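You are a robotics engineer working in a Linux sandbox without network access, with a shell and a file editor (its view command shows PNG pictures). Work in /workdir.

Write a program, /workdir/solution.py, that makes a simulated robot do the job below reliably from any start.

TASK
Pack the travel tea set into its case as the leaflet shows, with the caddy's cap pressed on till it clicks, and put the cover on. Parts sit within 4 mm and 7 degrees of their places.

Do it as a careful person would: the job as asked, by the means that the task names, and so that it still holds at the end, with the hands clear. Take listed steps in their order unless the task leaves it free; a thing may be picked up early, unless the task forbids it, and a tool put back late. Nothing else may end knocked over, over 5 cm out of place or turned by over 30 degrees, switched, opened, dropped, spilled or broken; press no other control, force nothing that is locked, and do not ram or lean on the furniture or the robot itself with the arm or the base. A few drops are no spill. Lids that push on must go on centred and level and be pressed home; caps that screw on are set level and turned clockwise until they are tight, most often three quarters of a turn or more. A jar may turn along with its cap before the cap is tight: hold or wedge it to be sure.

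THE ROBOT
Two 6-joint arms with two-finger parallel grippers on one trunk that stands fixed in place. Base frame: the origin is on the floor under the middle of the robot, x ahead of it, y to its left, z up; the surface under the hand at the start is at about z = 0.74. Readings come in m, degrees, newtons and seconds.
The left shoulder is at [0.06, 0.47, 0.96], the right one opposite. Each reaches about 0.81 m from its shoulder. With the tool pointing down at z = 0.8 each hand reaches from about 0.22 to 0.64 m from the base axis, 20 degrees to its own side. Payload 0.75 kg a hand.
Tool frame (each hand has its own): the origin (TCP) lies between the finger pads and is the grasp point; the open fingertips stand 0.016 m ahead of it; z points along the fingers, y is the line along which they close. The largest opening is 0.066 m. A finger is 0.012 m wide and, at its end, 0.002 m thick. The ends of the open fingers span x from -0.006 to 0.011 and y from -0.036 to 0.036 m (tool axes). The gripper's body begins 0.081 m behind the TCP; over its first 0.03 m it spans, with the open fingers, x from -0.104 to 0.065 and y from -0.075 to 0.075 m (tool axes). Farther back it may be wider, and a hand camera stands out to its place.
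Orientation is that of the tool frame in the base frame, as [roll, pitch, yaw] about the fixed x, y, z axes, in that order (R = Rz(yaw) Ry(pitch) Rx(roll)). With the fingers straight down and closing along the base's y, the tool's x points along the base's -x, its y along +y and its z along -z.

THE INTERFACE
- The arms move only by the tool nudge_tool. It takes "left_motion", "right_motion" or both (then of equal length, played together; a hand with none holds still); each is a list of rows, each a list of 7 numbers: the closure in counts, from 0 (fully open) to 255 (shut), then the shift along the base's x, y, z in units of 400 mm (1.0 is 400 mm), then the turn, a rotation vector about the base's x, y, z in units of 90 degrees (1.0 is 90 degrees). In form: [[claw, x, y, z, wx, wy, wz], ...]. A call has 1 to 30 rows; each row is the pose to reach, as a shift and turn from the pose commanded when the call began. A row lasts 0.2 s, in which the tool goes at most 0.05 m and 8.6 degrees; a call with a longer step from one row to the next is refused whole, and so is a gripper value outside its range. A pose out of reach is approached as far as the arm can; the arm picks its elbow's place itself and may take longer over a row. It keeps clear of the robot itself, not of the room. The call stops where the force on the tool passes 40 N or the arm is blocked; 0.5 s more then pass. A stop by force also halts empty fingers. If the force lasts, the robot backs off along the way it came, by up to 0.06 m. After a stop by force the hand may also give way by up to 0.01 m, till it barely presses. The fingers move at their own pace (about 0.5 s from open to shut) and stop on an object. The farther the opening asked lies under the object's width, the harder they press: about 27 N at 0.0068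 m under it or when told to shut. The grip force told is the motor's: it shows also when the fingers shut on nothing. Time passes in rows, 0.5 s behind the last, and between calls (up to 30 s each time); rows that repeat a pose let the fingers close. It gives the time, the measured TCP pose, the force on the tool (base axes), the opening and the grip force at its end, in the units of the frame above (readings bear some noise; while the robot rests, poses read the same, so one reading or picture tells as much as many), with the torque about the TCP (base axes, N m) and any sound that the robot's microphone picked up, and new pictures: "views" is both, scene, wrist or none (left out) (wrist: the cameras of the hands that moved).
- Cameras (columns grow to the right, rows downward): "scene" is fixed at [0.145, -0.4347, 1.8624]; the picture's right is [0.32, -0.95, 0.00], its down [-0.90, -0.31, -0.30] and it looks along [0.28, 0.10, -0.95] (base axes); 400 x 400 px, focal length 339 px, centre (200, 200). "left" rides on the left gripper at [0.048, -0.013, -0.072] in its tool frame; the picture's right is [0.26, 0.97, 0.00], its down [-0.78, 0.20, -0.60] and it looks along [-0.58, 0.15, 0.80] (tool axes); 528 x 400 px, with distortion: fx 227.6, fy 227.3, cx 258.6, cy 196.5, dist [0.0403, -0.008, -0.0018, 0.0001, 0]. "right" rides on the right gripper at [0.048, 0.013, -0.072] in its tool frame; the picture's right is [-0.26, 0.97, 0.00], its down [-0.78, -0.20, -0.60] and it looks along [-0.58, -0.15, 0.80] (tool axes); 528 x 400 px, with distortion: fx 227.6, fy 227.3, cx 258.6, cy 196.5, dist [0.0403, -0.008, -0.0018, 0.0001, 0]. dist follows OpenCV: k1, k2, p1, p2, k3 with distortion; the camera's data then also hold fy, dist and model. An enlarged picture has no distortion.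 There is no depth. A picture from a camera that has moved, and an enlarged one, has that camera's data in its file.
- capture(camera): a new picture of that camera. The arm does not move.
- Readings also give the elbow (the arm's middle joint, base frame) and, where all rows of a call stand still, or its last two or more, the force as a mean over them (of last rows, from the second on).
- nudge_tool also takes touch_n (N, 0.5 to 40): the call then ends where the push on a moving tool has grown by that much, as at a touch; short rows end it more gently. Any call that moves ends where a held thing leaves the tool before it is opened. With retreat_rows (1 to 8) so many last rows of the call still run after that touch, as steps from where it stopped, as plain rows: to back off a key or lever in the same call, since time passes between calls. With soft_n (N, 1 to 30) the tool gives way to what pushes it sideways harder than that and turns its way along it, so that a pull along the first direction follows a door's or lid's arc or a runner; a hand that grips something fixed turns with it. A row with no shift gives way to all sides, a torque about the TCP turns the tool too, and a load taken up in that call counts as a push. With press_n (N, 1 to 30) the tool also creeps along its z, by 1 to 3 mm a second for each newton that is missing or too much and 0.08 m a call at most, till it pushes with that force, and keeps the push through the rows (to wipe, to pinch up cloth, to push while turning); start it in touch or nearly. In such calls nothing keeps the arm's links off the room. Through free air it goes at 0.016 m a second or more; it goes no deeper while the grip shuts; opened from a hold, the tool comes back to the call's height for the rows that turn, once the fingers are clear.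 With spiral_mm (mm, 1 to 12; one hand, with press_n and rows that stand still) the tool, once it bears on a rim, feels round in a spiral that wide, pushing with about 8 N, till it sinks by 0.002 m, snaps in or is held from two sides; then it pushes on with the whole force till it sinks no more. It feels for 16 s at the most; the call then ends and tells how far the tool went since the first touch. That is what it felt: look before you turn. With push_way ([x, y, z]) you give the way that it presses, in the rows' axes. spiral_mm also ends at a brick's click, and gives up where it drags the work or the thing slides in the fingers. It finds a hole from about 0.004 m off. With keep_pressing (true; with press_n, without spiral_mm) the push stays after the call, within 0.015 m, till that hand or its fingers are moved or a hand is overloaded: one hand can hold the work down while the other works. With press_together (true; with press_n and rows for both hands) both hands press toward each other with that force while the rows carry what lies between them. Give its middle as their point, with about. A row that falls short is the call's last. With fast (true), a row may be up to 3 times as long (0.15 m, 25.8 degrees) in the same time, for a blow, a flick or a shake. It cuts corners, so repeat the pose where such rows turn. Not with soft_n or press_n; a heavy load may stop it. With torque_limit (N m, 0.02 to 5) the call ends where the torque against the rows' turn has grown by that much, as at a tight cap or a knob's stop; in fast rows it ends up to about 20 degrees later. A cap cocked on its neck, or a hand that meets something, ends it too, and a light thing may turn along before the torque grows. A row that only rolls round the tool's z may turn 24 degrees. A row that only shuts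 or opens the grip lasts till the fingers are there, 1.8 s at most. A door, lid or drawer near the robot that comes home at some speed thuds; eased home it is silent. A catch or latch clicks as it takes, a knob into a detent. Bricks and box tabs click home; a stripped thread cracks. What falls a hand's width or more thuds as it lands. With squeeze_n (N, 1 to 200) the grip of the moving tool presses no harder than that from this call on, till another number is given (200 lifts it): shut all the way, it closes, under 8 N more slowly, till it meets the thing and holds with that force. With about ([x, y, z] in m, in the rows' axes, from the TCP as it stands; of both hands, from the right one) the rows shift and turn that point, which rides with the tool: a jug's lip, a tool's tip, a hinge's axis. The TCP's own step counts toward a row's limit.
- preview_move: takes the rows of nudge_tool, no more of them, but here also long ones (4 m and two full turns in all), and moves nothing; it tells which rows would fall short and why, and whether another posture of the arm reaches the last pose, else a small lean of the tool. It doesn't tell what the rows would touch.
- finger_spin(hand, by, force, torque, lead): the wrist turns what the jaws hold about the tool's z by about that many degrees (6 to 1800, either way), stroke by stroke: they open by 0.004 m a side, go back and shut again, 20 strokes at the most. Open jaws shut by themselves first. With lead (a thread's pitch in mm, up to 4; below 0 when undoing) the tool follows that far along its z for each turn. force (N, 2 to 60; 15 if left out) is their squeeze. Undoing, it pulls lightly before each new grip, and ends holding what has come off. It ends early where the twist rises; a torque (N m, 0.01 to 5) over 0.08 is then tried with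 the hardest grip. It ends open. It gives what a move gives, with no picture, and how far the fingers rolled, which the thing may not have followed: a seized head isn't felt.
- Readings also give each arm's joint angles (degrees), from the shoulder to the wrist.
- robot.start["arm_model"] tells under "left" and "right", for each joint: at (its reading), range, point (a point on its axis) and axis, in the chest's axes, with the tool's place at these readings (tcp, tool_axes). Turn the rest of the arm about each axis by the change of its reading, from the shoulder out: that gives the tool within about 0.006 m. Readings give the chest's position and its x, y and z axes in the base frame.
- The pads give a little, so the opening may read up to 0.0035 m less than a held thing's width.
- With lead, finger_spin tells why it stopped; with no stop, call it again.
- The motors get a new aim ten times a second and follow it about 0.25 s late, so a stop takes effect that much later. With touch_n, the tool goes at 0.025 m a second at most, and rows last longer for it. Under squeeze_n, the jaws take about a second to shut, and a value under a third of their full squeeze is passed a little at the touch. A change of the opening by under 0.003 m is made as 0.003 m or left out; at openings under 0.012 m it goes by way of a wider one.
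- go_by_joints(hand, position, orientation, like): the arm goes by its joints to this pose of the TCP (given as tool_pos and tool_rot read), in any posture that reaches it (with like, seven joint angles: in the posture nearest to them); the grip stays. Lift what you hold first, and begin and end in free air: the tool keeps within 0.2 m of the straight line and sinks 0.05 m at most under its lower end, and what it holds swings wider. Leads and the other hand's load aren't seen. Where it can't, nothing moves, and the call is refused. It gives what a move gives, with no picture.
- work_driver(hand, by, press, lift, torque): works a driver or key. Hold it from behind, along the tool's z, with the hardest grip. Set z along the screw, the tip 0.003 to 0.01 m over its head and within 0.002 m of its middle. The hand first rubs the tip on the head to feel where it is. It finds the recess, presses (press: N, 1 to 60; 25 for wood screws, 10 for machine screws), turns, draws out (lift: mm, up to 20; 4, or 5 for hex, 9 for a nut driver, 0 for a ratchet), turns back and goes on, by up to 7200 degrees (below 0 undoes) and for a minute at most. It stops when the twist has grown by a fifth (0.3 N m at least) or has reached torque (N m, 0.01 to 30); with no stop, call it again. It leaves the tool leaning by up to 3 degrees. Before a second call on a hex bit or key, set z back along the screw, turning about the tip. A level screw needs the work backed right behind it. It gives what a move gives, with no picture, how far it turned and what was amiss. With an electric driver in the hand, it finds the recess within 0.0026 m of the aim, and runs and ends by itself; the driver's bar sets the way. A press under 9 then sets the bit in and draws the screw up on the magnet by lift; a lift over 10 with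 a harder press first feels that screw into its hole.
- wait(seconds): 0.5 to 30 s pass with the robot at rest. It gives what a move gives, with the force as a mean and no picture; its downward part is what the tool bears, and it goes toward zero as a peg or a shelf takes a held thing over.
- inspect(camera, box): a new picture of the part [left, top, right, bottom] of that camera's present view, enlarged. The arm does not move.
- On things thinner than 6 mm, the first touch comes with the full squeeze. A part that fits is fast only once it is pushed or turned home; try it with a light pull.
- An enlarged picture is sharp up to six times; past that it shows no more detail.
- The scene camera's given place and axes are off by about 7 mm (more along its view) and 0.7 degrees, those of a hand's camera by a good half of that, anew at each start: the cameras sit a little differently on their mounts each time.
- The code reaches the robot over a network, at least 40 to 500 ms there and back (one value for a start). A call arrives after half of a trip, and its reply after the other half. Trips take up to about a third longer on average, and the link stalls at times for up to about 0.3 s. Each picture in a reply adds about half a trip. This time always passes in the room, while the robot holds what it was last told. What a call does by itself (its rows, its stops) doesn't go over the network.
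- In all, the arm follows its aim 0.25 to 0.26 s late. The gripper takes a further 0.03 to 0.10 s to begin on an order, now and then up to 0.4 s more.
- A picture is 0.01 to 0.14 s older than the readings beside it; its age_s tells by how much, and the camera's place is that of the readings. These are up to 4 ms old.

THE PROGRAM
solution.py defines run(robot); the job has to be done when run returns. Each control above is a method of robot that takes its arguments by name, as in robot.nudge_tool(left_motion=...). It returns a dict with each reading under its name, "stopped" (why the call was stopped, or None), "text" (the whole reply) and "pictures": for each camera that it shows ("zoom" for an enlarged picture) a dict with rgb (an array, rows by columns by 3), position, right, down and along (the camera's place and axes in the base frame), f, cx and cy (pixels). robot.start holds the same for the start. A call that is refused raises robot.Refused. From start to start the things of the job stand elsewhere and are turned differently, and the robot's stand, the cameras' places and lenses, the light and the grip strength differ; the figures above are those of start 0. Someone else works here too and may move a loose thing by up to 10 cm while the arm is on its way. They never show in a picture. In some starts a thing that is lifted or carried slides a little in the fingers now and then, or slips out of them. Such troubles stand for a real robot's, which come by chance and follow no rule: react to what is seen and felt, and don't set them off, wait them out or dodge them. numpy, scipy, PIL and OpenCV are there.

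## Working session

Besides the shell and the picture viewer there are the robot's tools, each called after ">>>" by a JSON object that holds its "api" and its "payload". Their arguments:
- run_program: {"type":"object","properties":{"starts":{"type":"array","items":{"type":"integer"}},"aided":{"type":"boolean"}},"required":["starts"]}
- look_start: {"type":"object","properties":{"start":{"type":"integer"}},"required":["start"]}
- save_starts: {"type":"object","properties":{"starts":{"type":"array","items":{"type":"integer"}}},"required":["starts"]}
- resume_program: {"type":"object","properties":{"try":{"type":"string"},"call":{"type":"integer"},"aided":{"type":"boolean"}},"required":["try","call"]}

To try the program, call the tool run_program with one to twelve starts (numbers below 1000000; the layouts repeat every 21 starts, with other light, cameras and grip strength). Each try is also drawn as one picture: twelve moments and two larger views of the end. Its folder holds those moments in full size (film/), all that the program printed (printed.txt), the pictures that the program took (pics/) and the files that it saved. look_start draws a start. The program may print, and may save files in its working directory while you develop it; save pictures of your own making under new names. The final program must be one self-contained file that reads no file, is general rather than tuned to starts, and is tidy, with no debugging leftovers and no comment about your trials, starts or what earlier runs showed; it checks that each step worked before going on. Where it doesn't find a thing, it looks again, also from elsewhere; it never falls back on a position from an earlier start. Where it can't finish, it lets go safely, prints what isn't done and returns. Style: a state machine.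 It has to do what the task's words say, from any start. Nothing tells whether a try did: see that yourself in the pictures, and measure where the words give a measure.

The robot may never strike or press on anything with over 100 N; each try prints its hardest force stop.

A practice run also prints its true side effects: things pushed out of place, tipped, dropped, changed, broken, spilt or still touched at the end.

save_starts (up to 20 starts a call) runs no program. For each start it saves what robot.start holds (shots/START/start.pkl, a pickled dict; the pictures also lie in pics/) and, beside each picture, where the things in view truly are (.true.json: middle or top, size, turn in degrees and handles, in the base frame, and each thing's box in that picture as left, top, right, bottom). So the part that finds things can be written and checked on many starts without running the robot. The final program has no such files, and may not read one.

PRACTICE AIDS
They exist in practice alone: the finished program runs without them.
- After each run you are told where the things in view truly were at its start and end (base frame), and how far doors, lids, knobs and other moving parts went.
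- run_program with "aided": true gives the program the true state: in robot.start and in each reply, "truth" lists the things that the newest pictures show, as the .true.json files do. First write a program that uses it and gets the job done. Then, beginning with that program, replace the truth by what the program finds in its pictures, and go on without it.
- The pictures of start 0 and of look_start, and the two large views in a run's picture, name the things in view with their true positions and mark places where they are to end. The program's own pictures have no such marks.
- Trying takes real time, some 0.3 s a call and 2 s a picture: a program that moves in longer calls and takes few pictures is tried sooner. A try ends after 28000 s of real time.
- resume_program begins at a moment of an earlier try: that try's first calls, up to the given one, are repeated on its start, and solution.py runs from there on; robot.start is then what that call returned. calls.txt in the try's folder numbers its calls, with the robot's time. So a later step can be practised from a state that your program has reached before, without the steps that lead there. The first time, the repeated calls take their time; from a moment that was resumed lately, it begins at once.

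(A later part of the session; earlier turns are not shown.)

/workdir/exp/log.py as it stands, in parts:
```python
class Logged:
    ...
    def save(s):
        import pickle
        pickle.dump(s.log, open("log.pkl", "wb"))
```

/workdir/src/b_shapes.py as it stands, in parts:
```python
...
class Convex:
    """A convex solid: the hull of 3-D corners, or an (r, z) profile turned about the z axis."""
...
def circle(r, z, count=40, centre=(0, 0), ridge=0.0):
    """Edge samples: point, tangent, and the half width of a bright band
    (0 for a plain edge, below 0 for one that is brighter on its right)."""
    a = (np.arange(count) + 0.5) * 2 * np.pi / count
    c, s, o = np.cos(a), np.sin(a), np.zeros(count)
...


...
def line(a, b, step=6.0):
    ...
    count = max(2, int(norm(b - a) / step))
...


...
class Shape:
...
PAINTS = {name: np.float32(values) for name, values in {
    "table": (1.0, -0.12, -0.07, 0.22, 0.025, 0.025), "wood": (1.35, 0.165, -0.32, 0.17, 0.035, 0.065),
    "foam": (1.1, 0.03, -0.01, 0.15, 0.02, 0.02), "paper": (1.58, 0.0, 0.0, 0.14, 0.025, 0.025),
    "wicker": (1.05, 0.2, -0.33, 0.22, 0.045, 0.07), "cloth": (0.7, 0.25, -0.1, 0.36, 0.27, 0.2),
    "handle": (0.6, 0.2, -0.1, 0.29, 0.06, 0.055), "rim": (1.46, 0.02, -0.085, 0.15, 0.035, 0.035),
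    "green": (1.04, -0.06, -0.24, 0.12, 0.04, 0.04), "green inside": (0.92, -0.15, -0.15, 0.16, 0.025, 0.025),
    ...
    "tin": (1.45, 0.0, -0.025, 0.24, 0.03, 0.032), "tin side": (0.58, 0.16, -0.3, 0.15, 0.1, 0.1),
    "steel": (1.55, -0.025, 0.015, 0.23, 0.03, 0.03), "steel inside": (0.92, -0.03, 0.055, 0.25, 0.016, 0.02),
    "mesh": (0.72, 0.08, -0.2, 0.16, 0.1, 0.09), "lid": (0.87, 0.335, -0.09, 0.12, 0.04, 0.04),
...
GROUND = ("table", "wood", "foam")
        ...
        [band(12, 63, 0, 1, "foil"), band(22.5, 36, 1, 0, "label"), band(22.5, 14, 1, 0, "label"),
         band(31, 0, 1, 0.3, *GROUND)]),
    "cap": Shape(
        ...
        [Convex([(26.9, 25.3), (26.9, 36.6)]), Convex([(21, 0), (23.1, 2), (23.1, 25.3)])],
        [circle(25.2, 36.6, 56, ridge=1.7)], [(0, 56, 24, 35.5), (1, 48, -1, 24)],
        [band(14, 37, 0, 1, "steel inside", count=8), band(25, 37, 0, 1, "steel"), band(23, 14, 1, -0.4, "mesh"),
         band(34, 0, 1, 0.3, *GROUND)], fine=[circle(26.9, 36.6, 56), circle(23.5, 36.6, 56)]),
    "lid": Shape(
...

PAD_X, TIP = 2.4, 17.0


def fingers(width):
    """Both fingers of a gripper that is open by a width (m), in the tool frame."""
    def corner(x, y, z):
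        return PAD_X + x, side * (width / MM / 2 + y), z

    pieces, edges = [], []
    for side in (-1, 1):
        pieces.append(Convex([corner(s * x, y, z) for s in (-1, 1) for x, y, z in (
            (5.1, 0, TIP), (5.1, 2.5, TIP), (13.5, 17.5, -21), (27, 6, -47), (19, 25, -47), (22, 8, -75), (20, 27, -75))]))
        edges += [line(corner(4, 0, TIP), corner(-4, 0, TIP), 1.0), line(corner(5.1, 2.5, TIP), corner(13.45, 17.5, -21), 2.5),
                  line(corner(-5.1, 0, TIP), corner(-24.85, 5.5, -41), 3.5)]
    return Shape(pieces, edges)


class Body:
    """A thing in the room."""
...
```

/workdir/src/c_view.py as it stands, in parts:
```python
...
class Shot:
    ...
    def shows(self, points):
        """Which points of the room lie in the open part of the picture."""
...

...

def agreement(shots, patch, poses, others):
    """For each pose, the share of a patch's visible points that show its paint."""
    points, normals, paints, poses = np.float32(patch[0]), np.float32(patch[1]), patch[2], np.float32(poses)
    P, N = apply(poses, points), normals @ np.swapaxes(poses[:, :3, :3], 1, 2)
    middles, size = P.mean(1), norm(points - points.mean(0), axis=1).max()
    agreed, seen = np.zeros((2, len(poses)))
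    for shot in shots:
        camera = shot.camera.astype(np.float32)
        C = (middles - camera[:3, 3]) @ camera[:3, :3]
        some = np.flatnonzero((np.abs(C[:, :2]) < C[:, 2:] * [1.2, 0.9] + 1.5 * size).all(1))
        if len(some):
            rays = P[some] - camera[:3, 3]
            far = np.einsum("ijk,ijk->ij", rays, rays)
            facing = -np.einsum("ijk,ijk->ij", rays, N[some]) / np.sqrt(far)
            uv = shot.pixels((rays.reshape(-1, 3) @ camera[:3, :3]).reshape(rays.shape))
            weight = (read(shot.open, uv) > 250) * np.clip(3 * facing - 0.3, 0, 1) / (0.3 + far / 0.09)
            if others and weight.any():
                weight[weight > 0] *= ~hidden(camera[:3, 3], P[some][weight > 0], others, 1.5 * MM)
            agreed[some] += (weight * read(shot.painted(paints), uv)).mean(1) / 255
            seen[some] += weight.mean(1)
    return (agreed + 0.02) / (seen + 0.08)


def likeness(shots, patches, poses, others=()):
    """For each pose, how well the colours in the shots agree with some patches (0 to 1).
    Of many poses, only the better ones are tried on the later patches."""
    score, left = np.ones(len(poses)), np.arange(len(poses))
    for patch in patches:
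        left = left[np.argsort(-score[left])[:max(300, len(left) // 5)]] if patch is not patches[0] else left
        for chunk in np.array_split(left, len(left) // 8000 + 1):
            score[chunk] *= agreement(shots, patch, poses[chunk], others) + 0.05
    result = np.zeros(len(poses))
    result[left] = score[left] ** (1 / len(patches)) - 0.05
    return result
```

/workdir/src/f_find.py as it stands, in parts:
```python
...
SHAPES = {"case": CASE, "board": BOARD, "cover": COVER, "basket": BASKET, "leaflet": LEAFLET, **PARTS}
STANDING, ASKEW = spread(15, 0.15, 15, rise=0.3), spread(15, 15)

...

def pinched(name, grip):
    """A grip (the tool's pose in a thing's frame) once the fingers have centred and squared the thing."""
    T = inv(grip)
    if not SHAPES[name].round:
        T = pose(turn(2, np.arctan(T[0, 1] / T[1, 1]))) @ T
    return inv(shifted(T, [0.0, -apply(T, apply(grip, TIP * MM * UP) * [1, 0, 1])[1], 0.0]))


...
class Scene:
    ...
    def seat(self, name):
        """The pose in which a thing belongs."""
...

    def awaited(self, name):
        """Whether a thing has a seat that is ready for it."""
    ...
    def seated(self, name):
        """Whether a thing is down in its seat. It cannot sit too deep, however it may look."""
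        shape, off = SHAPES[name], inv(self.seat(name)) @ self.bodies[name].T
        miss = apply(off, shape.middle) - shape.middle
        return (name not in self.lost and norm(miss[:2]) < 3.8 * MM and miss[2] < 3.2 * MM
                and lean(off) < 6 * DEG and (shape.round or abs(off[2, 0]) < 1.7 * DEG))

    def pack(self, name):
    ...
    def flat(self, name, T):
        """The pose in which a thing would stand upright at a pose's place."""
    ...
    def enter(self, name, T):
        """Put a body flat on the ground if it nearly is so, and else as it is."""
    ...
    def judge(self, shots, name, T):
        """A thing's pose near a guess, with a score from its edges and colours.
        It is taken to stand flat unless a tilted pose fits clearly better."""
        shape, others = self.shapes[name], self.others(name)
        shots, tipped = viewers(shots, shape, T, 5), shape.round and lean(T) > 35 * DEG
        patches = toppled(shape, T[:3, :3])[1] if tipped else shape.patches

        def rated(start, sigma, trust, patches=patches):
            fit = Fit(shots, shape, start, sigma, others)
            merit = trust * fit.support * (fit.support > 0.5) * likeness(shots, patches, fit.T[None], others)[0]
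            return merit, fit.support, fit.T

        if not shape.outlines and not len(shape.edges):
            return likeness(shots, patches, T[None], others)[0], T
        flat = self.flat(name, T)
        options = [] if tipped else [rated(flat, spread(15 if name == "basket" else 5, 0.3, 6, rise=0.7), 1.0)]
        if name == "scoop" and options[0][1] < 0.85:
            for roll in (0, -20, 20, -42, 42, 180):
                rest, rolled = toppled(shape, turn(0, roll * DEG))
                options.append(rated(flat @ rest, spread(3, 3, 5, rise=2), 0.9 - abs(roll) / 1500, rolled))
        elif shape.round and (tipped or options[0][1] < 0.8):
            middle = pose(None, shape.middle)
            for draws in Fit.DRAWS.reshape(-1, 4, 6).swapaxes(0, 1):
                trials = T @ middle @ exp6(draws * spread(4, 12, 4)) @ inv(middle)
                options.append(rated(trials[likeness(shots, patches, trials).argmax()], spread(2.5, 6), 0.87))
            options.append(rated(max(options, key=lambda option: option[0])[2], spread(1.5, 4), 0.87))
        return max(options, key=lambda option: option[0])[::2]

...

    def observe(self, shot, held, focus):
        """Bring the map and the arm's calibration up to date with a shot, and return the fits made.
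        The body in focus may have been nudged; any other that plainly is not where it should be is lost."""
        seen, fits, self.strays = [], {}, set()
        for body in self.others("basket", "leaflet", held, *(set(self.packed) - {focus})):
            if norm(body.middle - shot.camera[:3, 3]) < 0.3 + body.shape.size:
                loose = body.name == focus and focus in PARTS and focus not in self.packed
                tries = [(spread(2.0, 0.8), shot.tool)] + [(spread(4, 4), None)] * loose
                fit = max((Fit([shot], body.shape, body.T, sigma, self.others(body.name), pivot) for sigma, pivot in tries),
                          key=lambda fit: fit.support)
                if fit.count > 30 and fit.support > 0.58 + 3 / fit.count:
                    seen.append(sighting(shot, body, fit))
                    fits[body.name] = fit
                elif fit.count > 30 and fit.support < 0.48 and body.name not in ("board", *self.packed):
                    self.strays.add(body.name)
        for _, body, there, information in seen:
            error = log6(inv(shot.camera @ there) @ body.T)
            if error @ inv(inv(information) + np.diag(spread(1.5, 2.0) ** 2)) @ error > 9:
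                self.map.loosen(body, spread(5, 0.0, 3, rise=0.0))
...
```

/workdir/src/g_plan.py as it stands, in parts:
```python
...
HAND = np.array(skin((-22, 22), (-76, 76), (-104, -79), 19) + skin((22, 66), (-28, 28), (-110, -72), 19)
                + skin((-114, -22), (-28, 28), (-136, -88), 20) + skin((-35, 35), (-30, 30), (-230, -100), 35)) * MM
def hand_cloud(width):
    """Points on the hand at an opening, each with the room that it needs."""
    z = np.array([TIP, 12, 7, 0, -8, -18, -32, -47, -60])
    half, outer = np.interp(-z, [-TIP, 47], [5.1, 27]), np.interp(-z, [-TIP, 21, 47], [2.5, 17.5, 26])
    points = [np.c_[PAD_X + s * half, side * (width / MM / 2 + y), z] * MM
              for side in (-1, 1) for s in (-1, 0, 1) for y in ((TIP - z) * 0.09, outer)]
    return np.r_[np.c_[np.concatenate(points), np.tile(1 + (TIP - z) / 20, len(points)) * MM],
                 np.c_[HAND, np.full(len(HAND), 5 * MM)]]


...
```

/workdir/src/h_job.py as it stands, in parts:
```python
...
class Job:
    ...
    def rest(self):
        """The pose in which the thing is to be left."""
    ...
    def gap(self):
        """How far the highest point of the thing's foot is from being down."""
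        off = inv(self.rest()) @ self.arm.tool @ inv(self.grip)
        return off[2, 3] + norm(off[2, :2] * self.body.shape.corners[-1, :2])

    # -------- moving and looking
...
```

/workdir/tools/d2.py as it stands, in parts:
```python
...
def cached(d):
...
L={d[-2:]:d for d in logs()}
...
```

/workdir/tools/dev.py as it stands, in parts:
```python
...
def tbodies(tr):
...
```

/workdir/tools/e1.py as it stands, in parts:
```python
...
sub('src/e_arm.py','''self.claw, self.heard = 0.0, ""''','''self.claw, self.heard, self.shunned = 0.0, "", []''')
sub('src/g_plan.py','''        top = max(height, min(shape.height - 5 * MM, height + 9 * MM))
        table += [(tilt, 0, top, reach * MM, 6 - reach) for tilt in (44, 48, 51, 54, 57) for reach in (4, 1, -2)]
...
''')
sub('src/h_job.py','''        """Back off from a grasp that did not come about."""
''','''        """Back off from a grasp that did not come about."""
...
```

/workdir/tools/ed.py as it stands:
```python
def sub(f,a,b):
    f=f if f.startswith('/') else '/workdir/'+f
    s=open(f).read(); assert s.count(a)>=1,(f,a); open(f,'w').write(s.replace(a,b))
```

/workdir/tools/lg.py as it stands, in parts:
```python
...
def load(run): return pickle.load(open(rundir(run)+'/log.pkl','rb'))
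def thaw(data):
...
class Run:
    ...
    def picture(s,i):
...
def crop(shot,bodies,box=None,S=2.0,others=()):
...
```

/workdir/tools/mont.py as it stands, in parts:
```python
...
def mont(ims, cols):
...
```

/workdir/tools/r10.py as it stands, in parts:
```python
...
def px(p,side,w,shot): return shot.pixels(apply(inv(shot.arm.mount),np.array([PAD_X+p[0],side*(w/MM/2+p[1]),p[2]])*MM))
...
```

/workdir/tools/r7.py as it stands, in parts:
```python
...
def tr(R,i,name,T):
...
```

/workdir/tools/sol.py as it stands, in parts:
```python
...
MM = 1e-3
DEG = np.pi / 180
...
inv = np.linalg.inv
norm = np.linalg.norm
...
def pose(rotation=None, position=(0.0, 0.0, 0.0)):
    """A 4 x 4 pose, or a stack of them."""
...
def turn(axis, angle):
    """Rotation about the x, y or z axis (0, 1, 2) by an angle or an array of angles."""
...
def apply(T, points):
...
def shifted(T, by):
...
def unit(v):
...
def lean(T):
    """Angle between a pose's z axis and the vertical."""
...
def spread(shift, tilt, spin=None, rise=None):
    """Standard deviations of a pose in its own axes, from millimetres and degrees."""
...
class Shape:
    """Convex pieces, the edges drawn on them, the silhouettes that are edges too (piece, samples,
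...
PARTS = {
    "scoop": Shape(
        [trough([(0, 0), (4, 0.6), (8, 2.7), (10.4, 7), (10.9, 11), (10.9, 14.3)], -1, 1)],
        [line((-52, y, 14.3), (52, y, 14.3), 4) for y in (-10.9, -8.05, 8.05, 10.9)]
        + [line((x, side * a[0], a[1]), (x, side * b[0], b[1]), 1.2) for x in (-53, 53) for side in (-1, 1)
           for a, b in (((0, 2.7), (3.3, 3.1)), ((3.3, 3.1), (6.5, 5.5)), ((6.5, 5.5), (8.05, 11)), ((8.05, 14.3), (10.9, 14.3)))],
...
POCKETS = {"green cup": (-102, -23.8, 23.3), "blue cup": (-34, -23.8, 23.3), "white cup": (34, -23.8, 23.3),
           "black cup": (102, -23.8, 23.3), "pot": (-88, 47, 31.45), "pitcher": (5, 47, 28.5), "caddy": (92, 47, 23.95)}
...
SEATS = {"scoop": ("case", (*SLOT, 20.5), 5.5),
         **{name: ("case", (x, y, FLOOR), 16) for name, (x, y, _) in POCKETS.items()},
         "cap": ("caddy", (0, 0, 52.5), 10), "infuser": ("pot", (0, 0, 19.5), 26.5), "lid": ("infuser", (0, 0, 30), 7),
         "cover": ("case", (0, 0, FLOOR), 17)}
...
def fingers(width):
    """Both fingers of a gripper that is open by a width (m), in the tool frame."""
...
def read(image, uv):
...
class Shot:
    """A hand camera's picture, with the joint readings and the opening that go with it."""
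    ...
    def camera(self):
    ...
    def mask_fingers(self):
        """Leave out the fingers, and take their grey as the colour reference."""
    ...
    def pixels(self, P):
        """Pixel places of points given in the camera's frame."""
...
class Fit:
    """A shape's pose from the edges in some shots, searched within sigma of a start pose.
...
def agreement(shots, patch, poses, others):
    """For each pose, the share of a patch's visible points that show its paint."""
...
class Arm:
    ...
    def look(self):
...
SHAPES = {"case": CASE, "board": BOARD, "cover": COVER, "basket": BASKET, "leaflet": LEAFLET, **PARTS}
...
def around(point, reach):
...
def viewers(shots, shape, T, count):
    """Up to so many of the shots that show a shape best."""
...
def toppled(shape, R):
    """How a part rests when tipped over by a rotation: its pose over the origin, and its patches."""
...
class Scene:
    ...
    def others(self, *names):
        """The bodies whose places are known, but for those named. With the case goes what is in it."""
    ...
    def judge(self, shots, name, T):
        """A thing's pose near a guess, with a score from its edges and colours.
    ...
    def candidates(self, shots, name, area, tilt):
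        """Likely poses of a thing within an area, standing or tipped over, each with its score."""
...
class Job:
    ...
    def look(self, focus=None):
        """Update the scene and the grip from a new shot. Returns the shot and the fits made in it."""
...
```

```bash
cd /workdir/tools && python - <<'EOF'
from ed import sub
sub('src/b_shapes.py','''        edges += [line(corner(4''','''        pieces.append(Convex([corner(s * x, y, z) for s in (-1, 1) for y in (18, 37.5) for x, z in FLANGE]))
        edges += [line(corner(4''')
sub('src/b_shapes.py','''PAD_X, TIP = 2.4, 17.0
''','''PAD_X, TIP = 2.4, 17.0
FLANGE = ((11.5, -29.5), (17, -37), (20, -47), (20, -70))
''')
sub('src/g_plan.py','''    return np.r_[np.c_[np.concatenate(points), np.tile(1 + (TIP - z) / 20, len(points)) * MM],
                 np.c_[HAND, np.full(len(HAND), 5 * MM)]]
''','''    flanges = [(PAD_X + s * x, side * (width / MM / 2 + y), z) for side in (-1, 1) for s in (-1, 1) for y in (28, 37) for x, z in FLANGE]
    body = np.r_[HAND, np.array(flanges) * MM]
    return np.r_[np.c_[np.concatenate(points), np.tile(1 + (TIP - z) / 20, len(points)) * MM],
                 np.c_[body, np.full(len(body), 5 * MM)]]
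''')
EOF
cat > r9b.py <<'EOF'
from r7 import *
ims=[]
for run,i in (('020_start19',96),('020_start19',207),('020_start58',57),('020_start58',87)):
    R=Run(run); job,focus,shot=R.look(i); im=np.uint8(255*(shot.rgb/255.)**.6)
    e=cv2.morphologyEx(shot.open,cv2.MORPH_GRADIENT,np.ones((2,2)))>0; im[e]=(255,0,255); ims.append(im[100:])
save('../out/m1.png',mont(ims,2))
EOF
python r9b.py
```

```text
(no output)
```

View /workdir/out/m1.png

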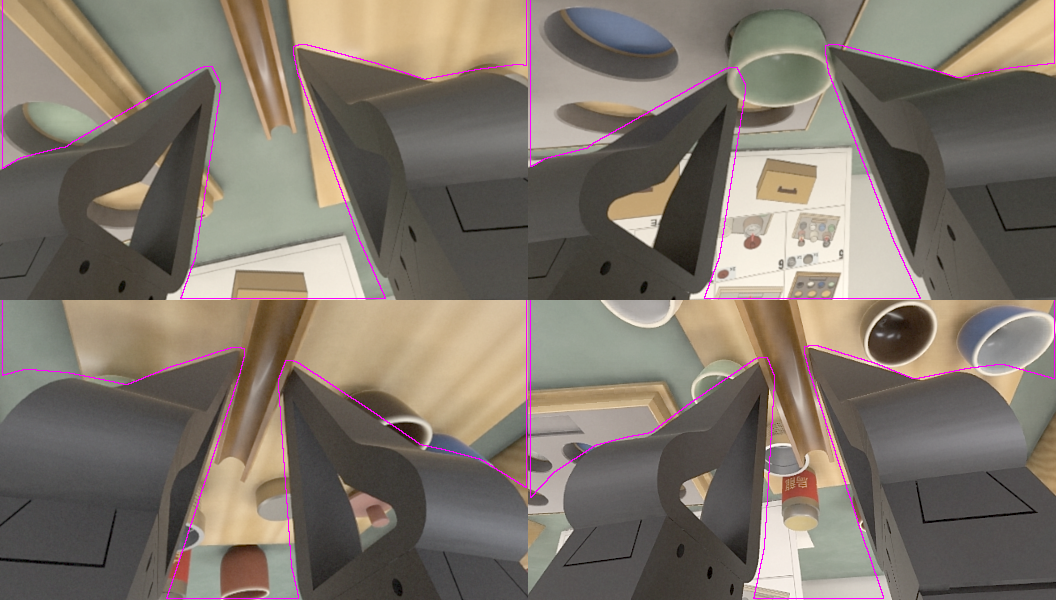

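```bash
cd /workdir/tools && cat >> r10.py <<'EOF'
for a,s in (((455,178),1),((468,190),1),((487,215),1),((497,245),1),((58,258),-1),((42,275),-1),((36,297),-1)):
    r=least_squares(lambda p:px((p[0],37,p[1]),s,w,shot)-a,[15,-35]); print(a,r.x.round(1))
for run,i in (('020_start19',96),('020_start19',207),('020_start58',57),('020_start58',87),('020_start19',339),('020_start19',703)):
    R=Run(run); job,focus,shot=R.look(i); out=[]
    for sh in (shot.fingers,Shape(shot.fingers.pieces[::2])):
        s=Shot(job.arm,R.picture(i)); s.fingers=sh; c=s.colour[0,0].copy(); s.mask_fingers(); out.append(c-s.colour[0,0])
    print(job.arm.width,(out[0]-out[1]).round(3))
EOF
python r10.py | tail -13
```

```text
(455, 178) [ 12.8 -34.5]
(468, 190) [ 12.4 -38.5]
(487, 215) [ 10.4 -44.1]
(497, 245) [  6.2 -48.1]
(58, 258) [ 17.7 -40.8]
(42, 275) [ 17.9 -45.8]
(36, 297) [ 15.6 -49.8]
0.0421 [0.01 0.   0.  ]
0.0451 [ 0.01 -0.    0.  ]
0.0221 [ 0.02 -0.    0.  ]
0.021 [ 0.02 -0.    0.  ]
0.0659 [0. 0. 0.]
0.0262 [ 0.02 -0.    0.  ]
```

```bash
cd /workdir/tools && python - <<'EOF'
from ed import sub
sub('src/b_shapes.py','((11.5, -29.5), (17, -37), (20, -47), (20, -70))','((11.5, -29.5), (16, -37), (17, -47), (17, -70))')
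EOF
cat q3.py; cat > r11.py <<'EOF'
from r7 import *
def detail(S,shots,n,T):
    sh=SHAPES[n]; oth=S.others(n); v=viewers(shots,sh,T,5); tipped=lean(T)>35*DEG
    P=toppled(sh,T[:3,:3])[1] if tipped else sh.patches
    f=Fit(v,sh,T,spread(1,1),oth)
    return 'lean %.0f sup %.2f n %d '%(lean(T)/DEG,f.support,f.count)+str([(p[2][0],round(float(agreement(v,p,T[None],oth)[0]),2)) for p in P])
if __name__=='__main__':
  for run,ii,n in (('020_start19',(217,219,221),'infuser'),):
    R=Run(run); shots=[R.look(i)[2] for i in ii]; job=R.look(ii[-1])[0]; S=job.scene
    for s in shots: s.arm=job.arm
    T=S.bodies[n].T; sc,T2=S.judge(shots,n,T); print('last',sc,detail(S,shots,n,T2), detail(S,shots,n,T))
    for tilt in (0,55):
        for sc,T2,_ in S.candidates(shots,n,around(T[:3,3],.16),tilt*DEG): print(tilt,'%.2f'%sc,T2[:3,3].round(3),detail(S,shots,n,T2))
    ims=[]
    for s in shots:
        c=s.pixels(apply(inv(s.camera)@T,SHAPES[n].middle)); x=int(np.clip(c[0]-45,0,438)); y=int(np.clip(c[1]-45,0,310))
        ims+=[crop(s,[],(x,y,x+90,y+90),4.0),crop(s,[Body(n,SHAPES[n],T)],(x,y,x+90,y+90),4.0)]
        for p in SHAPES[n].patches:
            P=apply(T,p[0]); N=p[1]@T[:3,:3].T; vis=(unit(s.camera[:3,3]-P)*N).sum(1)>.15
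            if vis.any(): print(p[2],vis.sum(),np.median(read(s.colour,s.pixels(apply(inv(s.camera),P[vis]))),0).round(2),PAINTS[p[2][0]][:3])
    save('../out/m1.png',mont(ims,6))
EOF
python r11.py
```

```text
from d1 import *
from lg import Run
def rsurvey(run):
    R=Run(run)
    class Rb: start=R.log[0]['out']
    arms={h:Arm(Rb,h) for h in HANDS}; shots=[]; tr={}
    for i,e in enumerate(R.log):
        if e['tag'] not in('survey',''): break
        for t in e['out'].get('truth') or []: tr.setdefault((t['name'],tuple(np.round(t['centre'],2))),t)
        if e['name']=='nudge_tool':
            for a in arms.values(): a.reply=e['out']
        if e['name']=='capture':
            p=R.picture(i); shots.append(Shot(arms[e['args']['camera']],p)); shots[-1].rgb=p['rgb']
    return arms,shots,list(tr.values())
def one(run):
    arms,shots,tr=rsurvey(run); B=tbodies(tr); t0=time.time(); S=Scene(list(arms.values())); S.survey(shots)
    return run+' %.0fs '%(time.time()-t0)+report(S,B)+' LOST %s'%S.lost
if __name__=='__main__':
    for o in Pool(2).imap(one,sys.argv[1:]): print(o,flush=True)
last 0.31741202602742213 lean 14 sup 0.50 n 281 [('steel inside', 0.95), ('steel', 0.58), ('mesh', 0.55), ('table', 0.9)] lean 0 sup 0.50 n 256 [('steel inside', 0.86), ('steel', 0.52), ('mesh', 0.25), ('table', 0.89)]
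0 0.32 [0.5  0.07 0.75] lean 14 sup 0.51 n 279 [('steel inside', 0.95), ('steel', 0.57), ('mesh', 0.52), ('table', 0.9)]
0 0.00 [0.51 0.1  0.75] lean 0 sup 0.13 n 245 [('steel inside', 0.31), ('steel', 0.23), ('mesh', 0.25), ('table', 0.66)]
0 0.00 [0.51 0.06 0.75] lean 0 sup 0.21 n 259 [('steel inside', 0.67), ('steel', 0.28), ('mesh', 0.25), ('table', 0.64)]
55 0.00 [0.48 0.06 0.76] lean 49 sup 0.46 n 466 [('mesh lit', 0.89), ('steel lit', 0.7), ('steel inside lit', 0.97), ('table', 0.92)]
55 0.00 [0.47 0.1  0.76] lean 63 sup 0.35 n 511 [('mesh lit', 0.9), ('steel lit', 0.47), ('steel inside lit', 0.73), ('table', 0.25)]
55 0.00 [0.49 0.1  0.76] lean 43 sup 0.44 n 484 [('mesh lit', 0.88), ('steel lit', 0.74), ('steel inside lit', 0.95), ('table', 0.92)]
55 0.39 [0.52 0.07 0.76] lean 39 sup 0.56 n 389 [('mesh lit', 0.7), ('steel lit', 0.68), ('steel inside lit', 0.94), ('table', 0.25)]
55 0.38 [0.53 0.08 0.76] lean 50 sup 0.54 n 431 [('mesh lit', 0.81), ('steel lit', 0.71), ('steel inside lit', 0.94), ('table', 0.86)]
55 0.00 [0.51 0.03 0.76] lean 75 sup 0.39 n 484 [('mesh lit', 0.75), ('steel lit', 0.74), ('steel inside lit', 0.95), ('table', 0.5)]
55 0.00 [0.46 0.06 0.77] lean 67 sup 0.34 n 506 [('mesh lit', 0.88), ('steel lit', 0.52), ('steel inside lit', 0.94), ('table', 0.86)]
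55 0.00 [ 0.48 -0.07  0.79] lean 58 sup 0.30 n 276 [('mesh lit', 0.73), ('steel lit', 0.22), ('steel inside lit', 0.23), ('table', 0.76)]
('steel inside',) 8 [ 0.99 -0.02  0.05] [ 0.92 -0.03  0.05]
('steel',) 16 [1.16 0.01 0.01] [ 1.55 -0.03  0.01]
('table', 'wood', 'foam') 8 [ 1.21  0.18 -0.33] [ 1.   -0.12 -0.07]
('steel inside',) 8 [ 1.03 -0.03  0.06] [ 0.92 -0.03  0.05]
('steel',) 16 [ 1.82 -0.06  0.06] [ 1.55 -0.03  0.01]
('table', 'wood', 'foam') 8 [ 1.2   0.16 -0.29] [ 1.   -0.12 -0.07]
('steel inside',) 8 [ 1.09 -0.03  0.08] [ 0.92 -0.03  0.05]
('steel',) 16 [ 1.92 -0.06  0.08] [ 1.55 -0.03  0.01]
('table', 'wood', 'foam') 8 [ 1.24  0.17 -0.27] [ 1.   -0.12 -0.07]
```

View /workdir/out/m1.png

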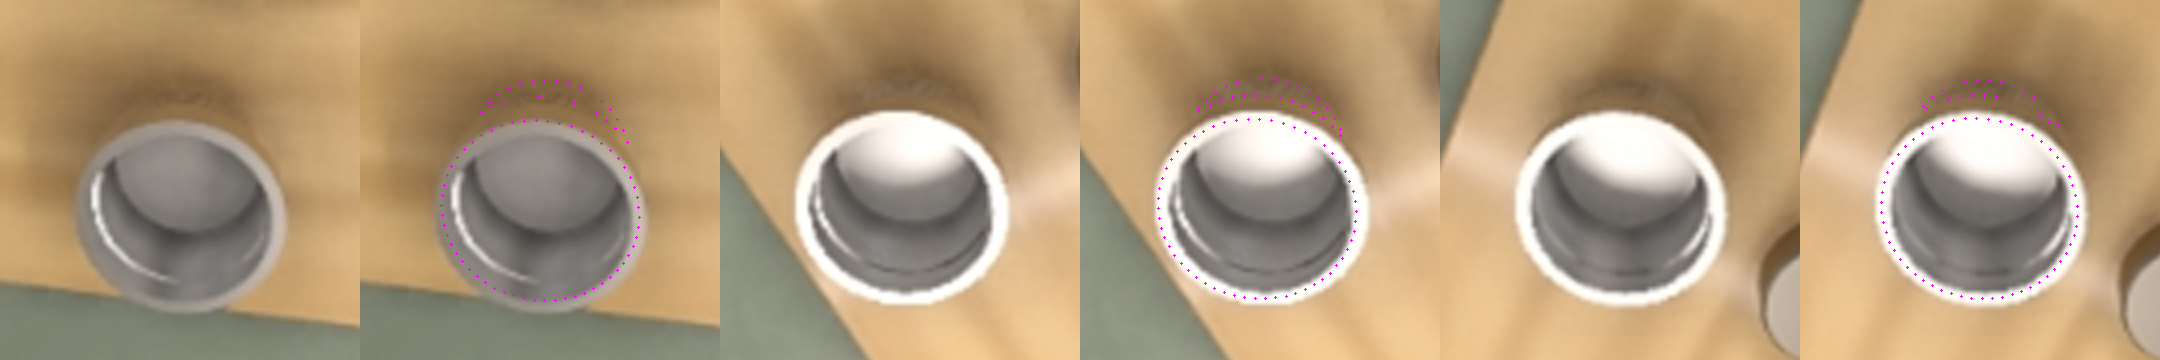

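```bash
cd /workdir/tools && cat d1.py d2.py; ls -la ../out/*.pkl
```

```text
from dev import *
from multiprocessing import Pool
def report(S,B):
    o=''; E={}
    # align on the case and board
    P=[(S.bodies[n].middle,B[n].centre) for n in PARTS if n in S.bodies and n in B]; off=np.median([a-b for a,b in P],0) if P else np.zeros(3)
    o+=f'off{(off*1e3).round(0)} '
    o+=' '.join('%.0f'%np.sum((np.r_[a.offset/JOINT_DOUBT,log6(inv(a.given_base)@a.base)/BASE_DOUBT,log6(inv(a.given_mount)@a.mount)/MOUNT_DOUBT])**2) for a,p in S.map.mean if p=='base')
    for n in SHAPES:
        if n not in S.bodies: o+=f' {n}:MISSING'; continue
        b=S.bodies[n]; sc=getattr(b,'score',1)
        if n not in B: o+=f' {n[:3]}?'; continue
        e=norm(b.middle-B[n].centre-off)*1e3; dt=lean(b.T)/DEG-B[n].tilt; dy=0 if b.shape.round else ((heading(b.T)-heading(B[n].T))/DEG+90)%180-90
        if n=='case': dy=((heading(b.T)-heading(B[n].T))/DEG+180)%360-180
        e=norm((b.middle-B[n].centre-off)[:2])*1e3 if n=='basket' else e; o+=f' {n[:3]}{e:.0f}'+(f'(t{B[n].tilt:.0f}{dt:+.0f})' if abs(dt)>2 or B[n].tilt else '')+(f'(y{dy:+.0f})' if abs(dy)>2 else '')
    return o
def one(d):
    arms,shots,tr=survey(d); B=tbodies(tr); t0=time.time(); S=Scene(list(arms.values())); S.survey(shots)
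    return d[-2:]+' %.0fs '%(time.time()-t0)+report(S,B)
if __name__=='__main__':
    L=[d for d in logs() if len(sys.argv)<2 or d[-2:] in sys.argv[1:]]
    for o in Pool(2).imap(one,L): print(o,flush=True)
# survey once, cache the scene
from d1 import *
def one(d):
    arms,shots,tr=survey(d); B=tbodies(tr); S=Scene(list(arms.values())); S.survey(shots)
    return d,({h:(a.offset,a.mount,a.base) for h,a in arms.items()},[s.play for s in shots],{n:b.T for n,b in S.bodies.items()})
def cached(d):
    arms,shots,tr=survey(d); B=tbodies(tr); A,P,T=pickle.load(open('../out/scal.pkl','rb'))[d]; S=Scene(list(arms.values()))
    for h in HANDS: arms[h].offset,arms[h].mount,arms[h].base=A[h]
    for s,p in zip(shots,P): s.play=p; s.mask_fingers()
    for n,t in T.items(): S.bodies[n]=Body(n,SHAPES[n],t)
    return S,shots,B
L={d[-2:]:d for d in logs()}
if __name__=='__main__': pickle.dump(dict(Pool(2).map(one,logs())),open('../out/scal.pkl','wb'))
-rw-r--r-- 1 agent agent 135226339 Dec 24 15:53 ../out/cal1.pkl
-rw-r--r-- 1 agent agent 135226373 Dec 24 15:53 ../out/cal2.pkl
-rw-r--r-- 1 agent agent      2917 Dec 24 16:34 ../out/fing.pkl
-rw-r--r-- 1 agent agent      2452 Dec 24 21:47 ../out/q4.pkl
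-rw-r--r-- 1 agent agent     76984 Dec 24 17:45 ../out/scal.pkl
-rw-r--r-- 1 agent agent    145726 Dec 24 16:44 ../out/t7.pkl
-rw-r--r-- 1 agent agent     77425 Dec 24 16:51 ../out/tcal.pkl
-rw-r--r-- 1 agent agent   6909872 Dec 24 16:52 ../out/v3.pkl
-rw-r--r-- 1 agent agent    605220 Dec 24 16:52 ../out/v4.pkl
```

```bash
cd /workdir/tools && cat > r12.py <<'EOF'
from r11 import *
import d2
def scene20(run):
    R=Run(run); k=[k for k in R.snaps if k[0]=='state' and k[2]=='select'][0]; job=thaw(R.snaps[k]); S=job.scene; arms={a.hand:a for a in job.arms}; shots=[]; tr={}
    for i,e in enumerate(R.log[:k[1]+1]):
        for t in e['out'].get('truth') or []: tr.setdefault((t['name'],tuple(np.round(t['centre'],2))),t)
        if e['name']=='capture':
            p=R.picture(i); s=Shot(arms[e['args']['camera']],p); s.rgb=p['rgb']; s.mask_fingers(); shots.append(s)
    return S,shots,tbodies(list(tr.values()))
def get(k): return scene20(k) if k.startswith('0') else d2.cached(d2.L[k])
KEYS=[os.path.basename(d) for d in sorted(glob.glob('/workdir/runs/020*'))]+list(d2.L)
I=PARTS['infuser']; E0,O0=I.edges,I.outlines
def one(k):
    S,shots,B=get(k); n='infuser'; off=np.median([S.bodies[m].middle-B[m].centre for m in PARTS if m in S.bodies and m in B],0)
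    T=S.bodies[n].T if abs(lean(S.bodies[n].T)/DEG-B[n].tilt)<6 else shifted(B[n].T,off); o=k[-7:]+' t%d'%B[n].tilt
    for E,O in ((E0,O0),(I.fine,O0),(I.fine,[(p,c//2,a,b) for p,c,a,b in O0])):
        I.edges,I.outlines=E,O
        v=viewers(shots,I,T,5); f=Fit(v,I,T,spread(3,1),S.others(n)); sc,T2=S.judge(shots,n,T)
        c=max([e[0] for e in S.candidates(shots,n,around(T[:3,3],.06),55*DEG)],default=0)
        o+=' | sup %.2f sc %.2f lean %.0f e %.1f tipped %.2f'%(f.support,sc,lean(T2)/DEG,norm(T2[:3,3]-T[:3,3])/MM,c)
    return o
if __name__=='__main__':
    for o in Pool(2).imap(one,KEYS): print(o,flush=True)
EOF
time python r12.py
```

```text
start10 t0 | sup 0.79 sc 0.54 lean 0 e 0.3 tipped 0.00 | sup 0.80 sc 0.55 lean 0 e 0.2 tipped 0.37 | sup 0.81 sc 0.56 lean 0 e 0.2 tipped 0.42
start11 t0 | sup 0.66 sc 0.38 lean 0 e 0.7 tipped 0.41 | sup 0.80 sc 0.46 lean 0 e 0.6 tipped 0.41 | sup 0.80 sc 0.46 lean 0 e 0.6 tipped 0.41
start12 t0 | sup 0.65 sc 0.52 lean 0 e 0.7 tipped 0.38 | sup 0.79 sc 0.63 lean 0 e 0.8 tipped 0.39 | sup 0.81 sc 0.65 lean 0 e 0.8 tipped 0.42
start13 t0 | sup 0.66 sc 0.45 lean 0 e 2.9 tipped 0.33 | sup 0.66 sc 0.47 lean 0 e 1.7 tipped 0.39 | sup 0.68 sc 0.48 lean 0 e 1.7 tipped 0.39
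start19 t0 | sup 0.68 sc 0.50 lean 0 e 0.2 tipped 0.41 | sup 0.81 sc 0.60 lean 0 e 0.4 tipped 0.41 | sup 0.83 sc 0.61 lean 0 e 0.4 tipped 0.42
start42 t0 | sup 0.71 sc 0.54 lean 0 e 0.1 tipped 0.37 | sup 0.79 sc 0.61 lean 0 e 0.1 tipped 0.37 | sup 0.81 sc 0.62 lean 0 e 0.1 tipped 0.39
_start5 t0 | sup 0.67 sc 0.46 lean 0 e 0.4 tipped 0.40 | sup 0.80 sc 0.55 lean 0 e 0.3 tipped 0.41 | sup 0.82 sc 0.56 lean 0 e 0.4 tipped 0.45
start58 t0 | sup 0.79 sc 0.64 lean 0 e 0.3 tipped 0.37 | sup 0.87 sc 0.70 lean 0 e 0.3 tipped 0.37 | sup 0.88 sc 0.71 lean 0 e 0.3 tipped 0.39
21 t0 | sup 0.74 sc 0.58 lean 0 e 0.3 tipped 0.39 | sup 0.84 sc 0.65 lean 0 e 0.3 tipped 0.39 | sup 0.85 sc 0.66 lean 0 e 0.3 tipped 0.40
22 t0 | sup 0.70 sc 0.57 lean 0 e 0.3 tipped 0.43 | sup 0.83 sc 0.68 lean 0 e 0.3 tipped 0.43 | sup 0.85 sc 0.69 lean 0 e 0.3 tipped 0.44
23 t0 | sup 0.71 sc 0.60 lean 0 e 1.3 tipped 0.00 | sup 0.75 sc 0.63 lean 0 e 1.3 tipped 0.38 | sup 0.78 sc 0.65 lean 0 e 1.4 tipped 0.38
24 t0 | sup 0.78 sc 0.63 lean 0 e 0.3 tipped 0.34 | sup 0.82 sc 0.67 lean 0 e 0.2 tipped 0.35 | sup 0.84 sc 0.68 lean 0 e 0.2 tipped 0.37
25 t0 | sup 0.79 sc 0.67 lean 0 e 0.5 tipped 0.00 | sup 0.84 sc 0.72 lean 0 e 0.4 tipped 0.00 | sup 0.86 sc 0.73 lean 0 e 0.4 tipped 0.00
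26 t0 | sup 0.66 sc 0.49 lean 0 e 0.5 tipped 0.37 | sup 0.78 sc 0.58 lean 0 e 0.8 tipped 0.37 | sup 0.80 sc 0.60 lean 0 e 0.8 tipped 0.38
27 t0 | sup 0.70 sc 0.49 lean 0 e 0.3 tipped 0.00 | sup 0.79 sc 0.55 lean 0 e 0.2 tipped 0.00 | sup 0.80 sc 0.56 lean 0 e 0.2 tipped 0.17
28 t0 | sup 0.73 sc 0.47 lean 0 e 0.3 tipped 0.00 | sup 0.75 sc 0.47 lean 0 e 0.3 tipped 0.00 | sup 0.78 sc 0.49 lean 0 e 0.3 tipped 0.27
29 t0 | sup 0.81 sc 0.63 lean 0 e 0.1 tipped 0.00 | sup 0.87 sc 0.68 lean 0 e 0.0 tipped 0.34 | sup 0.89 sc 0.69 lean 0 e 0.0 tipped 0.35
30 t0 | sup 0.68 sc 0.53 lean 0 e 0.5 tipped 0.00 | sup 0.80 sc 0.63 lean 0 e 0.3 tipped 0.00 | sup 0.81 sc 0.63 lean 0 e 0.3 tipped 0.35
31 t0 | sup 0.73 sc 0.52 lean 0 e 0.2 tipped 0.00 | sup 0.72 sc 0.53 lean 0 e 0.4 tipped 0.38 | sup 0.74 sc 0.54 lean 0 e 0.4 tipped 0.46
32 t0 | sup 0.66 sc 0.52 lean 0 e 0.4 tipped 0.40 | sup 0.78 sc 0.61 lean 0 e 0.3 tipped 0.40 | sup 0.79 sc 0.62 lean 0 e 0.4 tipped 0.41
33 t0 | sup 0.67 sc 0.57 lean 0 e 0.3 tipped 0.38 | sup 0.78 sc 0.65 lean 0 e 0.1 tipped 0.38 | sup 0.80 sc 0.67 lean 0 e 0.1 tipped 0.34
35 t0 | sup 0.74 sc 0.58 lean 0 e 0.4 tipped 0.37 | sup 0.82 sc 0.64 lean 0 e 0.6 tipped 0.37 | sup 0.83 sc 0.65 lean 0 e 0.7 tipped 0.37
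37 t0 | sup 0.72 sc 0.60 lean 0 e 0.3 tipped 0.00 | sup 0.81 sc 0.67 lean 0 e 0.2 tipped 0.35 | sup 0.84 sc 0.69 lean 0 e 0.2 tipped 0.36
40 t0 | sup 0.73 sc 0.58 lean 0 e 0.2 tipped 0.38 | sup 0.83 sc 0.66 lean 0 e 0.1 tipped 0.38 | sup 0.83 sc 0.66 lean 0 e 0.2 tipped 0.39
real	6m27.936s
user	12m46.587s
sys	0m0.797s
```

```bash
cd /workdir/tools && python - <<'EOF'
from ed import sub
sub('src/b_shapes.py','''        [circle(25.2, 36.6, 56, ridge=1.7)], [(0, 56, 24, 35.5), (1, 48, -1, 24)],''','''        [circle(26.9, 36.6, 56), circle(23.5, 36.6, 56)], [(0, 56, 24, 35.5), (1, 48, -1, 24)],''')
sub('src/b_shapes.py','''*GROUND)], fine=[circle(26.9, 36.6, 56), circle(23.5, 36.6, 56)]),''','''*GROUND)]),''')
sub('src/b_shapes.py','"steel": (1.55, -0.025, 0.015, 0.23, 0.03, 0.03)','"steel": (1.5, -0.025, 0.025, 0.32, 0.03, 0.035)')
sub('src/c_view.py','''def agreement(shots, patch, poses, others):
    """For each pose, the share of a patch's visible points that show its paint."""''','''def agreement(shots, patch, poses, others, unseen):
    """For each pose, the share of a patch's visible points that show its paint, or unseen if none shows."""''')
sub('src/c_view.py','return (agreed + 0.02) / (seen + 0.08)','return (agreed + 0.08 * unseen) / (seen + 0.08)')
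sub('src/c_view.py','''    for patch in patches:
        left = left[np.argsort(-score[left])[:max(300, len(left) // 5)]] if patch is not patches[0] else left
        for chunk in np.array_split(left, len(left) // 8000 + 1):
            score[chunk] *= agreement(shots, patch, poses[chunk], others) + 0.05
''','''    for later, patch in enumerate(patches):
        left = left[np.argsort(-score[left])[:max(300, len(left) // 5)]] if later else left
        for chunk in np.array_split(left, len(left) // 8000 + 1):
            score[chunk] *= agreement(shots, patch, poses[chunk], others, 0.45 if later else 0.25) + 0.05
''')
sub('tools/r11.py','agreement(v,p,T[None],oth)','agreement(v,p,T[None],oth,.25)')
sub('src/f_find.py','''        shape, off = SHAPES[name], inv(self.seat(name)) @ self.bodies[name].T
        miss = apply(off, shape.middle) - shape.middle
        return (name not in self.lost and norm(miss[:2]) < 3.8 * MM and miss[2] < 3.2 * MM
                and lean(off) < 6 * DEG and (shape.round or abs(off[2, 0]) < 1.7 * DEG))
''','''        shape, off = SHAPES[name], inv(self.seat(name)) @ self.bodies[name].T
        miss = apply(off, shape.middle) - shape.middle
        return name not in self.lost and norm(miss[:2]) < 3.8 * MM and foot(shape, off) < 3.8 * MM and lean(off) < 6 * DEG
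''')
sub('src/f_find.py','''def pinched(''','''def foot(shape, T):
    """The height of the highest point of a shape's foot."""
    return T[2, 3] + norm(T[2, :2] * shape.corners[-1, :2])


def pinched(''')
sub('src/h_job.py','''        off = inv(self.rest()) @ self.arm.tool @ inv(self.grip)
        return off[2, 3] + norm(off[2, :2] * self.body.shape.corners[-1, :2])
''','''        return foot(self.body.shape, inv(self.rest()) @ self.arm.tool @ inv(self.grip))
''')
sub('src/f_find.py','''    def observe(self''','''    def track(self, shot, body, loose):
        """A body's fit in a shot. A loose part may have been nudged or tilted, and the scoop may lie rolled."""
        shape, others = body.shape, self.others(body.name)
        firm, starts = Fit([shot], shape, body.T, spread(2.0, 0.8), others, shot.tool), [body.T] * loose
        if loose and body.name == "scoop":
            starts += [self.flat("scoop", body.T) @ toppled(shape, turn(0, roll * DEG))[0] for roll in ROLLS]
        best = max([firm] + [Fit([shot], shape, T, spread(4, 4), others) for T in starts],
                   key=lambda fit: fit.support - 0.025 * (lean(fit.T) > 6.5 * DEG) + 0.02 * (fit is firm))
        if best.support > 0.7 and norm(best.T[:3, 2] - body.T[:3, 2]) > 6.5 * DEG:
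            self.enter(body.name, best.T)
        return best

    def observe(self''')
sub('src/f_find.py','''                loose = body.name == focus and focus in PARTS and focus not in self.packed
                tries = [(spread(2.0, 0.8), shot.tool)] + [(spread(4, 4), None)] * loose
                fit = max((Fit([shot], body.shape, body.T, sigma, self.others(body.name), pivot) for sigma, pivot in tries),
                          key=lambda fit: fit.support)
''','''                fit = self.track(shot, body, body.name == focus and focus in PARTS and focus not in self.packed)
''')
sub('src/f_find.py','for roll in (0, -20, 20, -42, 42, 180):','for roll in (*ROLLS, 180):')
sub('src/f_find.py','''STANDING, ASKEW =''','''ROLLS = (0, -20, 20, -42, 42)
STANDING, ASKEW =''')
EOF
cat > r13.py <<'EOF'
from r7 import *
def one(d):
    R=Run(os.path.basename(d)); out=[]
    for k,v in R.snaps.items():
        if k[0]=='look' and v[0] in PARTS:
            job,focus,shot=R.look(k[1]); S=job.scene; b=S.bodies[focus]; T0=b.T
            if focus in S.lost: continue
            f=S.observe(shot,None,focus); t=tr(R,k[1],focus,b.T); chk=R.log[k[1]]['tag']=='check' and S.awaited(focus) and norm((S.seat(focus)-b.T)[:3,3])<.02
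            if t and (abs(lean(b.T)/DEG-t['tilt'])>3.5 or abs(lean(b.T)-lean(T0))>4*DEG or chk and (not S.seated(focus) or foot(b.shape,inv(S.seat(focus))@b.T)>.0025)):
                out.append('%s %d %s %.0f -> %.0f truth %.0f sup %.2f %s'%(d[-7:],k[1],focus,lean(T0)/DEG,lean(b.T)/DEG,t['tilt'],f[focus].support if focus in f else 0,
                   'seated %s foot %.1f'%(S.seated(focus),foot(b.shape,inv(S.seat(focus))@b.T)/MM) if chk else ''))
    return out
if __name__=='__main__':
    for o in Pool(2).imap(one,sorted(glob.glob('/workdir/runs/020*'))): print('\n'.join(o),flush=True)
EOF
python r13.py
```

```text
start11 529 infuser 47 -> 47 truth 0 sup 0.00 

start13 131 scoop 1 -> 3 truth 0 sup 0.90 seated True foot 2.8
start13 138 scoop 4 -> 4 truth 0 sup 0.87 
start19 45 scoop 0 -> 18 truth 18 sup 0.90 
start19 47 scoop 0 -> 0 truth 18 sup 0.89 
start19 63 scoop 0 -> 20 truth 20 sup 0.90 
start19 68 scoop 0 -> 0 truth 20 sup 0.84 
start19 70 scoop 0 -> 20 truth 20 sup 0.92 


start58 45 scoop 31 -> 42 truth 42 sup 0.89 
start58 47 scoop 32 -> 42 truth 42 sup 0.89 
start58 529 lid 0 -> 5 truth 0 sup 0.93 seated True foot 0.5
```

```bash
cd /workdir/tools && cat > fin.py <<'EOF'
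# final placement errors from the truth in an aided run's log:  fin.py 020
from lg import *
Z=dict(scoop=.768,cup=.767,pot=.773,pitcher=.780,caddy=.781,cap=.810,infuser=.788,lid=.813,cover=.810)
def final(d):
    log,_=pickle.load(open(d+'/log.pkl','rb')); last={}; first={}
    for e in log:
        tr=e['out'].get('truth') or []; c=[t for t in tr if t['name']=='fitted tea case']
        if not c: continue
        c=c[0]; first.setdefault('case',c); last['casetruth']=c; C=inv(pose(turn(2,c['yaw']*DEG),np.array(c['centre'])*[1,1,0]))
        for t in tr:
            n=NAMES.get(t['name']); p=apply(C,np.array(t['centre']))
            if t['name']=='tasting cup': n=min((m for m in POCKETS if 'cup' in m),key=lambda m:norm(p[:2]/MM-POCKETS[m][:2])); n=n if norm(p[:2]/MM-POCKETS[n][:2])<20 else None
            if n in SEATS: last[n]=(p,t['tilt'],(t['yaw']-c['yaw']+90)%180-90)
    o=''
    for n in SEATS:
        if n not in last: o+=' %s:?'%n[:3]; continue
        r={'cap':'caddy','infuser':'pot','lid':'pot'}.get(n,n); p,tilt,yaw=last[n]; e=p[:2]/MM-SEATS[r][1][:2]; dz=(p[2]-Z['cup' if 'cup' in n else n])/MM
        o+=' %s %.1f'%(n[:3],norm(e))+('/z%+.0f'%dz if abs(dz)>.9 else '')+('/t%d'%tilt if tilt>1 else '')+('/y%d'%yaw if n in('scoop','cover') and abs(yaw)>1 else '')
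        if n in('infuser','lid'): o+='(%.1f)'%norm((p-last['pot'][0])[:2]/MM)
    return o+' case moved %.0f'%(norm(np.array(first['case']['centre'])-last['casetruth']['centre'])/MM)
if __name__=='__main__':
    for d in sorted(glob.glob(f'/workdir/runs/{sys.argv[1]}*')): print(d[-7:],final(d))
EOF
python fin.py 020; python - <<'EOF'
from lg import *
log,_=load('020_start10'); print([t for e in log[-30:] for t in e['out'].get('truth') or [] if 'lid' in t['name']][-1])
EOF
```

```text
start10  sco 2.6 gre 0.3 blu 1.3 whi 1.3 bla 1.5 pot 0.7 pit 0.7 cad 1.7 cap 1.7 inf 2.5(2.0) lid 3.8(3.2) cov 1.4 case moved 0
start11  sco 0.7 gre 1.3 blu 1.0 whi 1.8 bla 1.5 pot 1.2 pit 1.9 cad 0.4 cap 0.4 inf 1.9(1.0) lid 1.9(1.0) cov 1.0 case moved 0
start12  sco 1.5 gre 1.3 blu:? whi:? bla:? pot 300.0/z-10 pit 491.1/z-2 cad 574.3/z-10 cap 424.9/z-54 inf 175.1/z-22(198.1) lid 324.6/z-52(119.6) cov 340.7/z-10/y-71 case moved 0
start13  sco 2.6 gre 1.0 blu 1.3 whi 1.4 bla 0.3 pot 1.7 pit 2.4 cad 1.3 cap 1.3 inf 3.1(1.4) lid 4.5(2.8) cov 1.4 case moved 0
start19  sco 1.0 gre 1.1 blu 0.7 whi 0.9 bla 1.4 pot 1.6 pit 0.3 cad 0.7 cap 0.7 inf 2.6(1.0) lid 2.6(1.0) cov 1.0 case moved 2
start42  sco 1.8 gre 2.2 blu 1.0 whi 0.9 bla 0.7 pot 424.0/z-10 pit 1.9 cad 0.4 cap 451.1/z-54 inf 174.5/z-22(350.5) lid 354.7/z-52(306.3) cov 335.1/z-10/y-77 case moved 0
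_start5  sco 0.5 gre 0.8 blu:? whi:? bla:? pot 486.4/z-10 pit 357.5/z-10 cad 203.3/z-2 cap 265.3/z-54 inf 236.5/z-22(252.1) lid 405.1/z-52(169.0) cov 373.1/z-10/y-52 case moved 0
start58  sco 0.6 gre 0.8 blu 1.2 whi 1.2 bla 0.5 pot 1.0 pit 1.9 cad 0.8 cap 0.8 inf 0.9(1.0) lid 0.9(1.0) cov 0.0 case moved 0
{'name': 'clay pot lid', 'centre': [0.555, -0.169, 0.813], 'size': [0.055, 0.055, 0.027], 'yaw': -173.0, 'tilt': 0, 'foot_top_z': [0.8, 0.827]}
```

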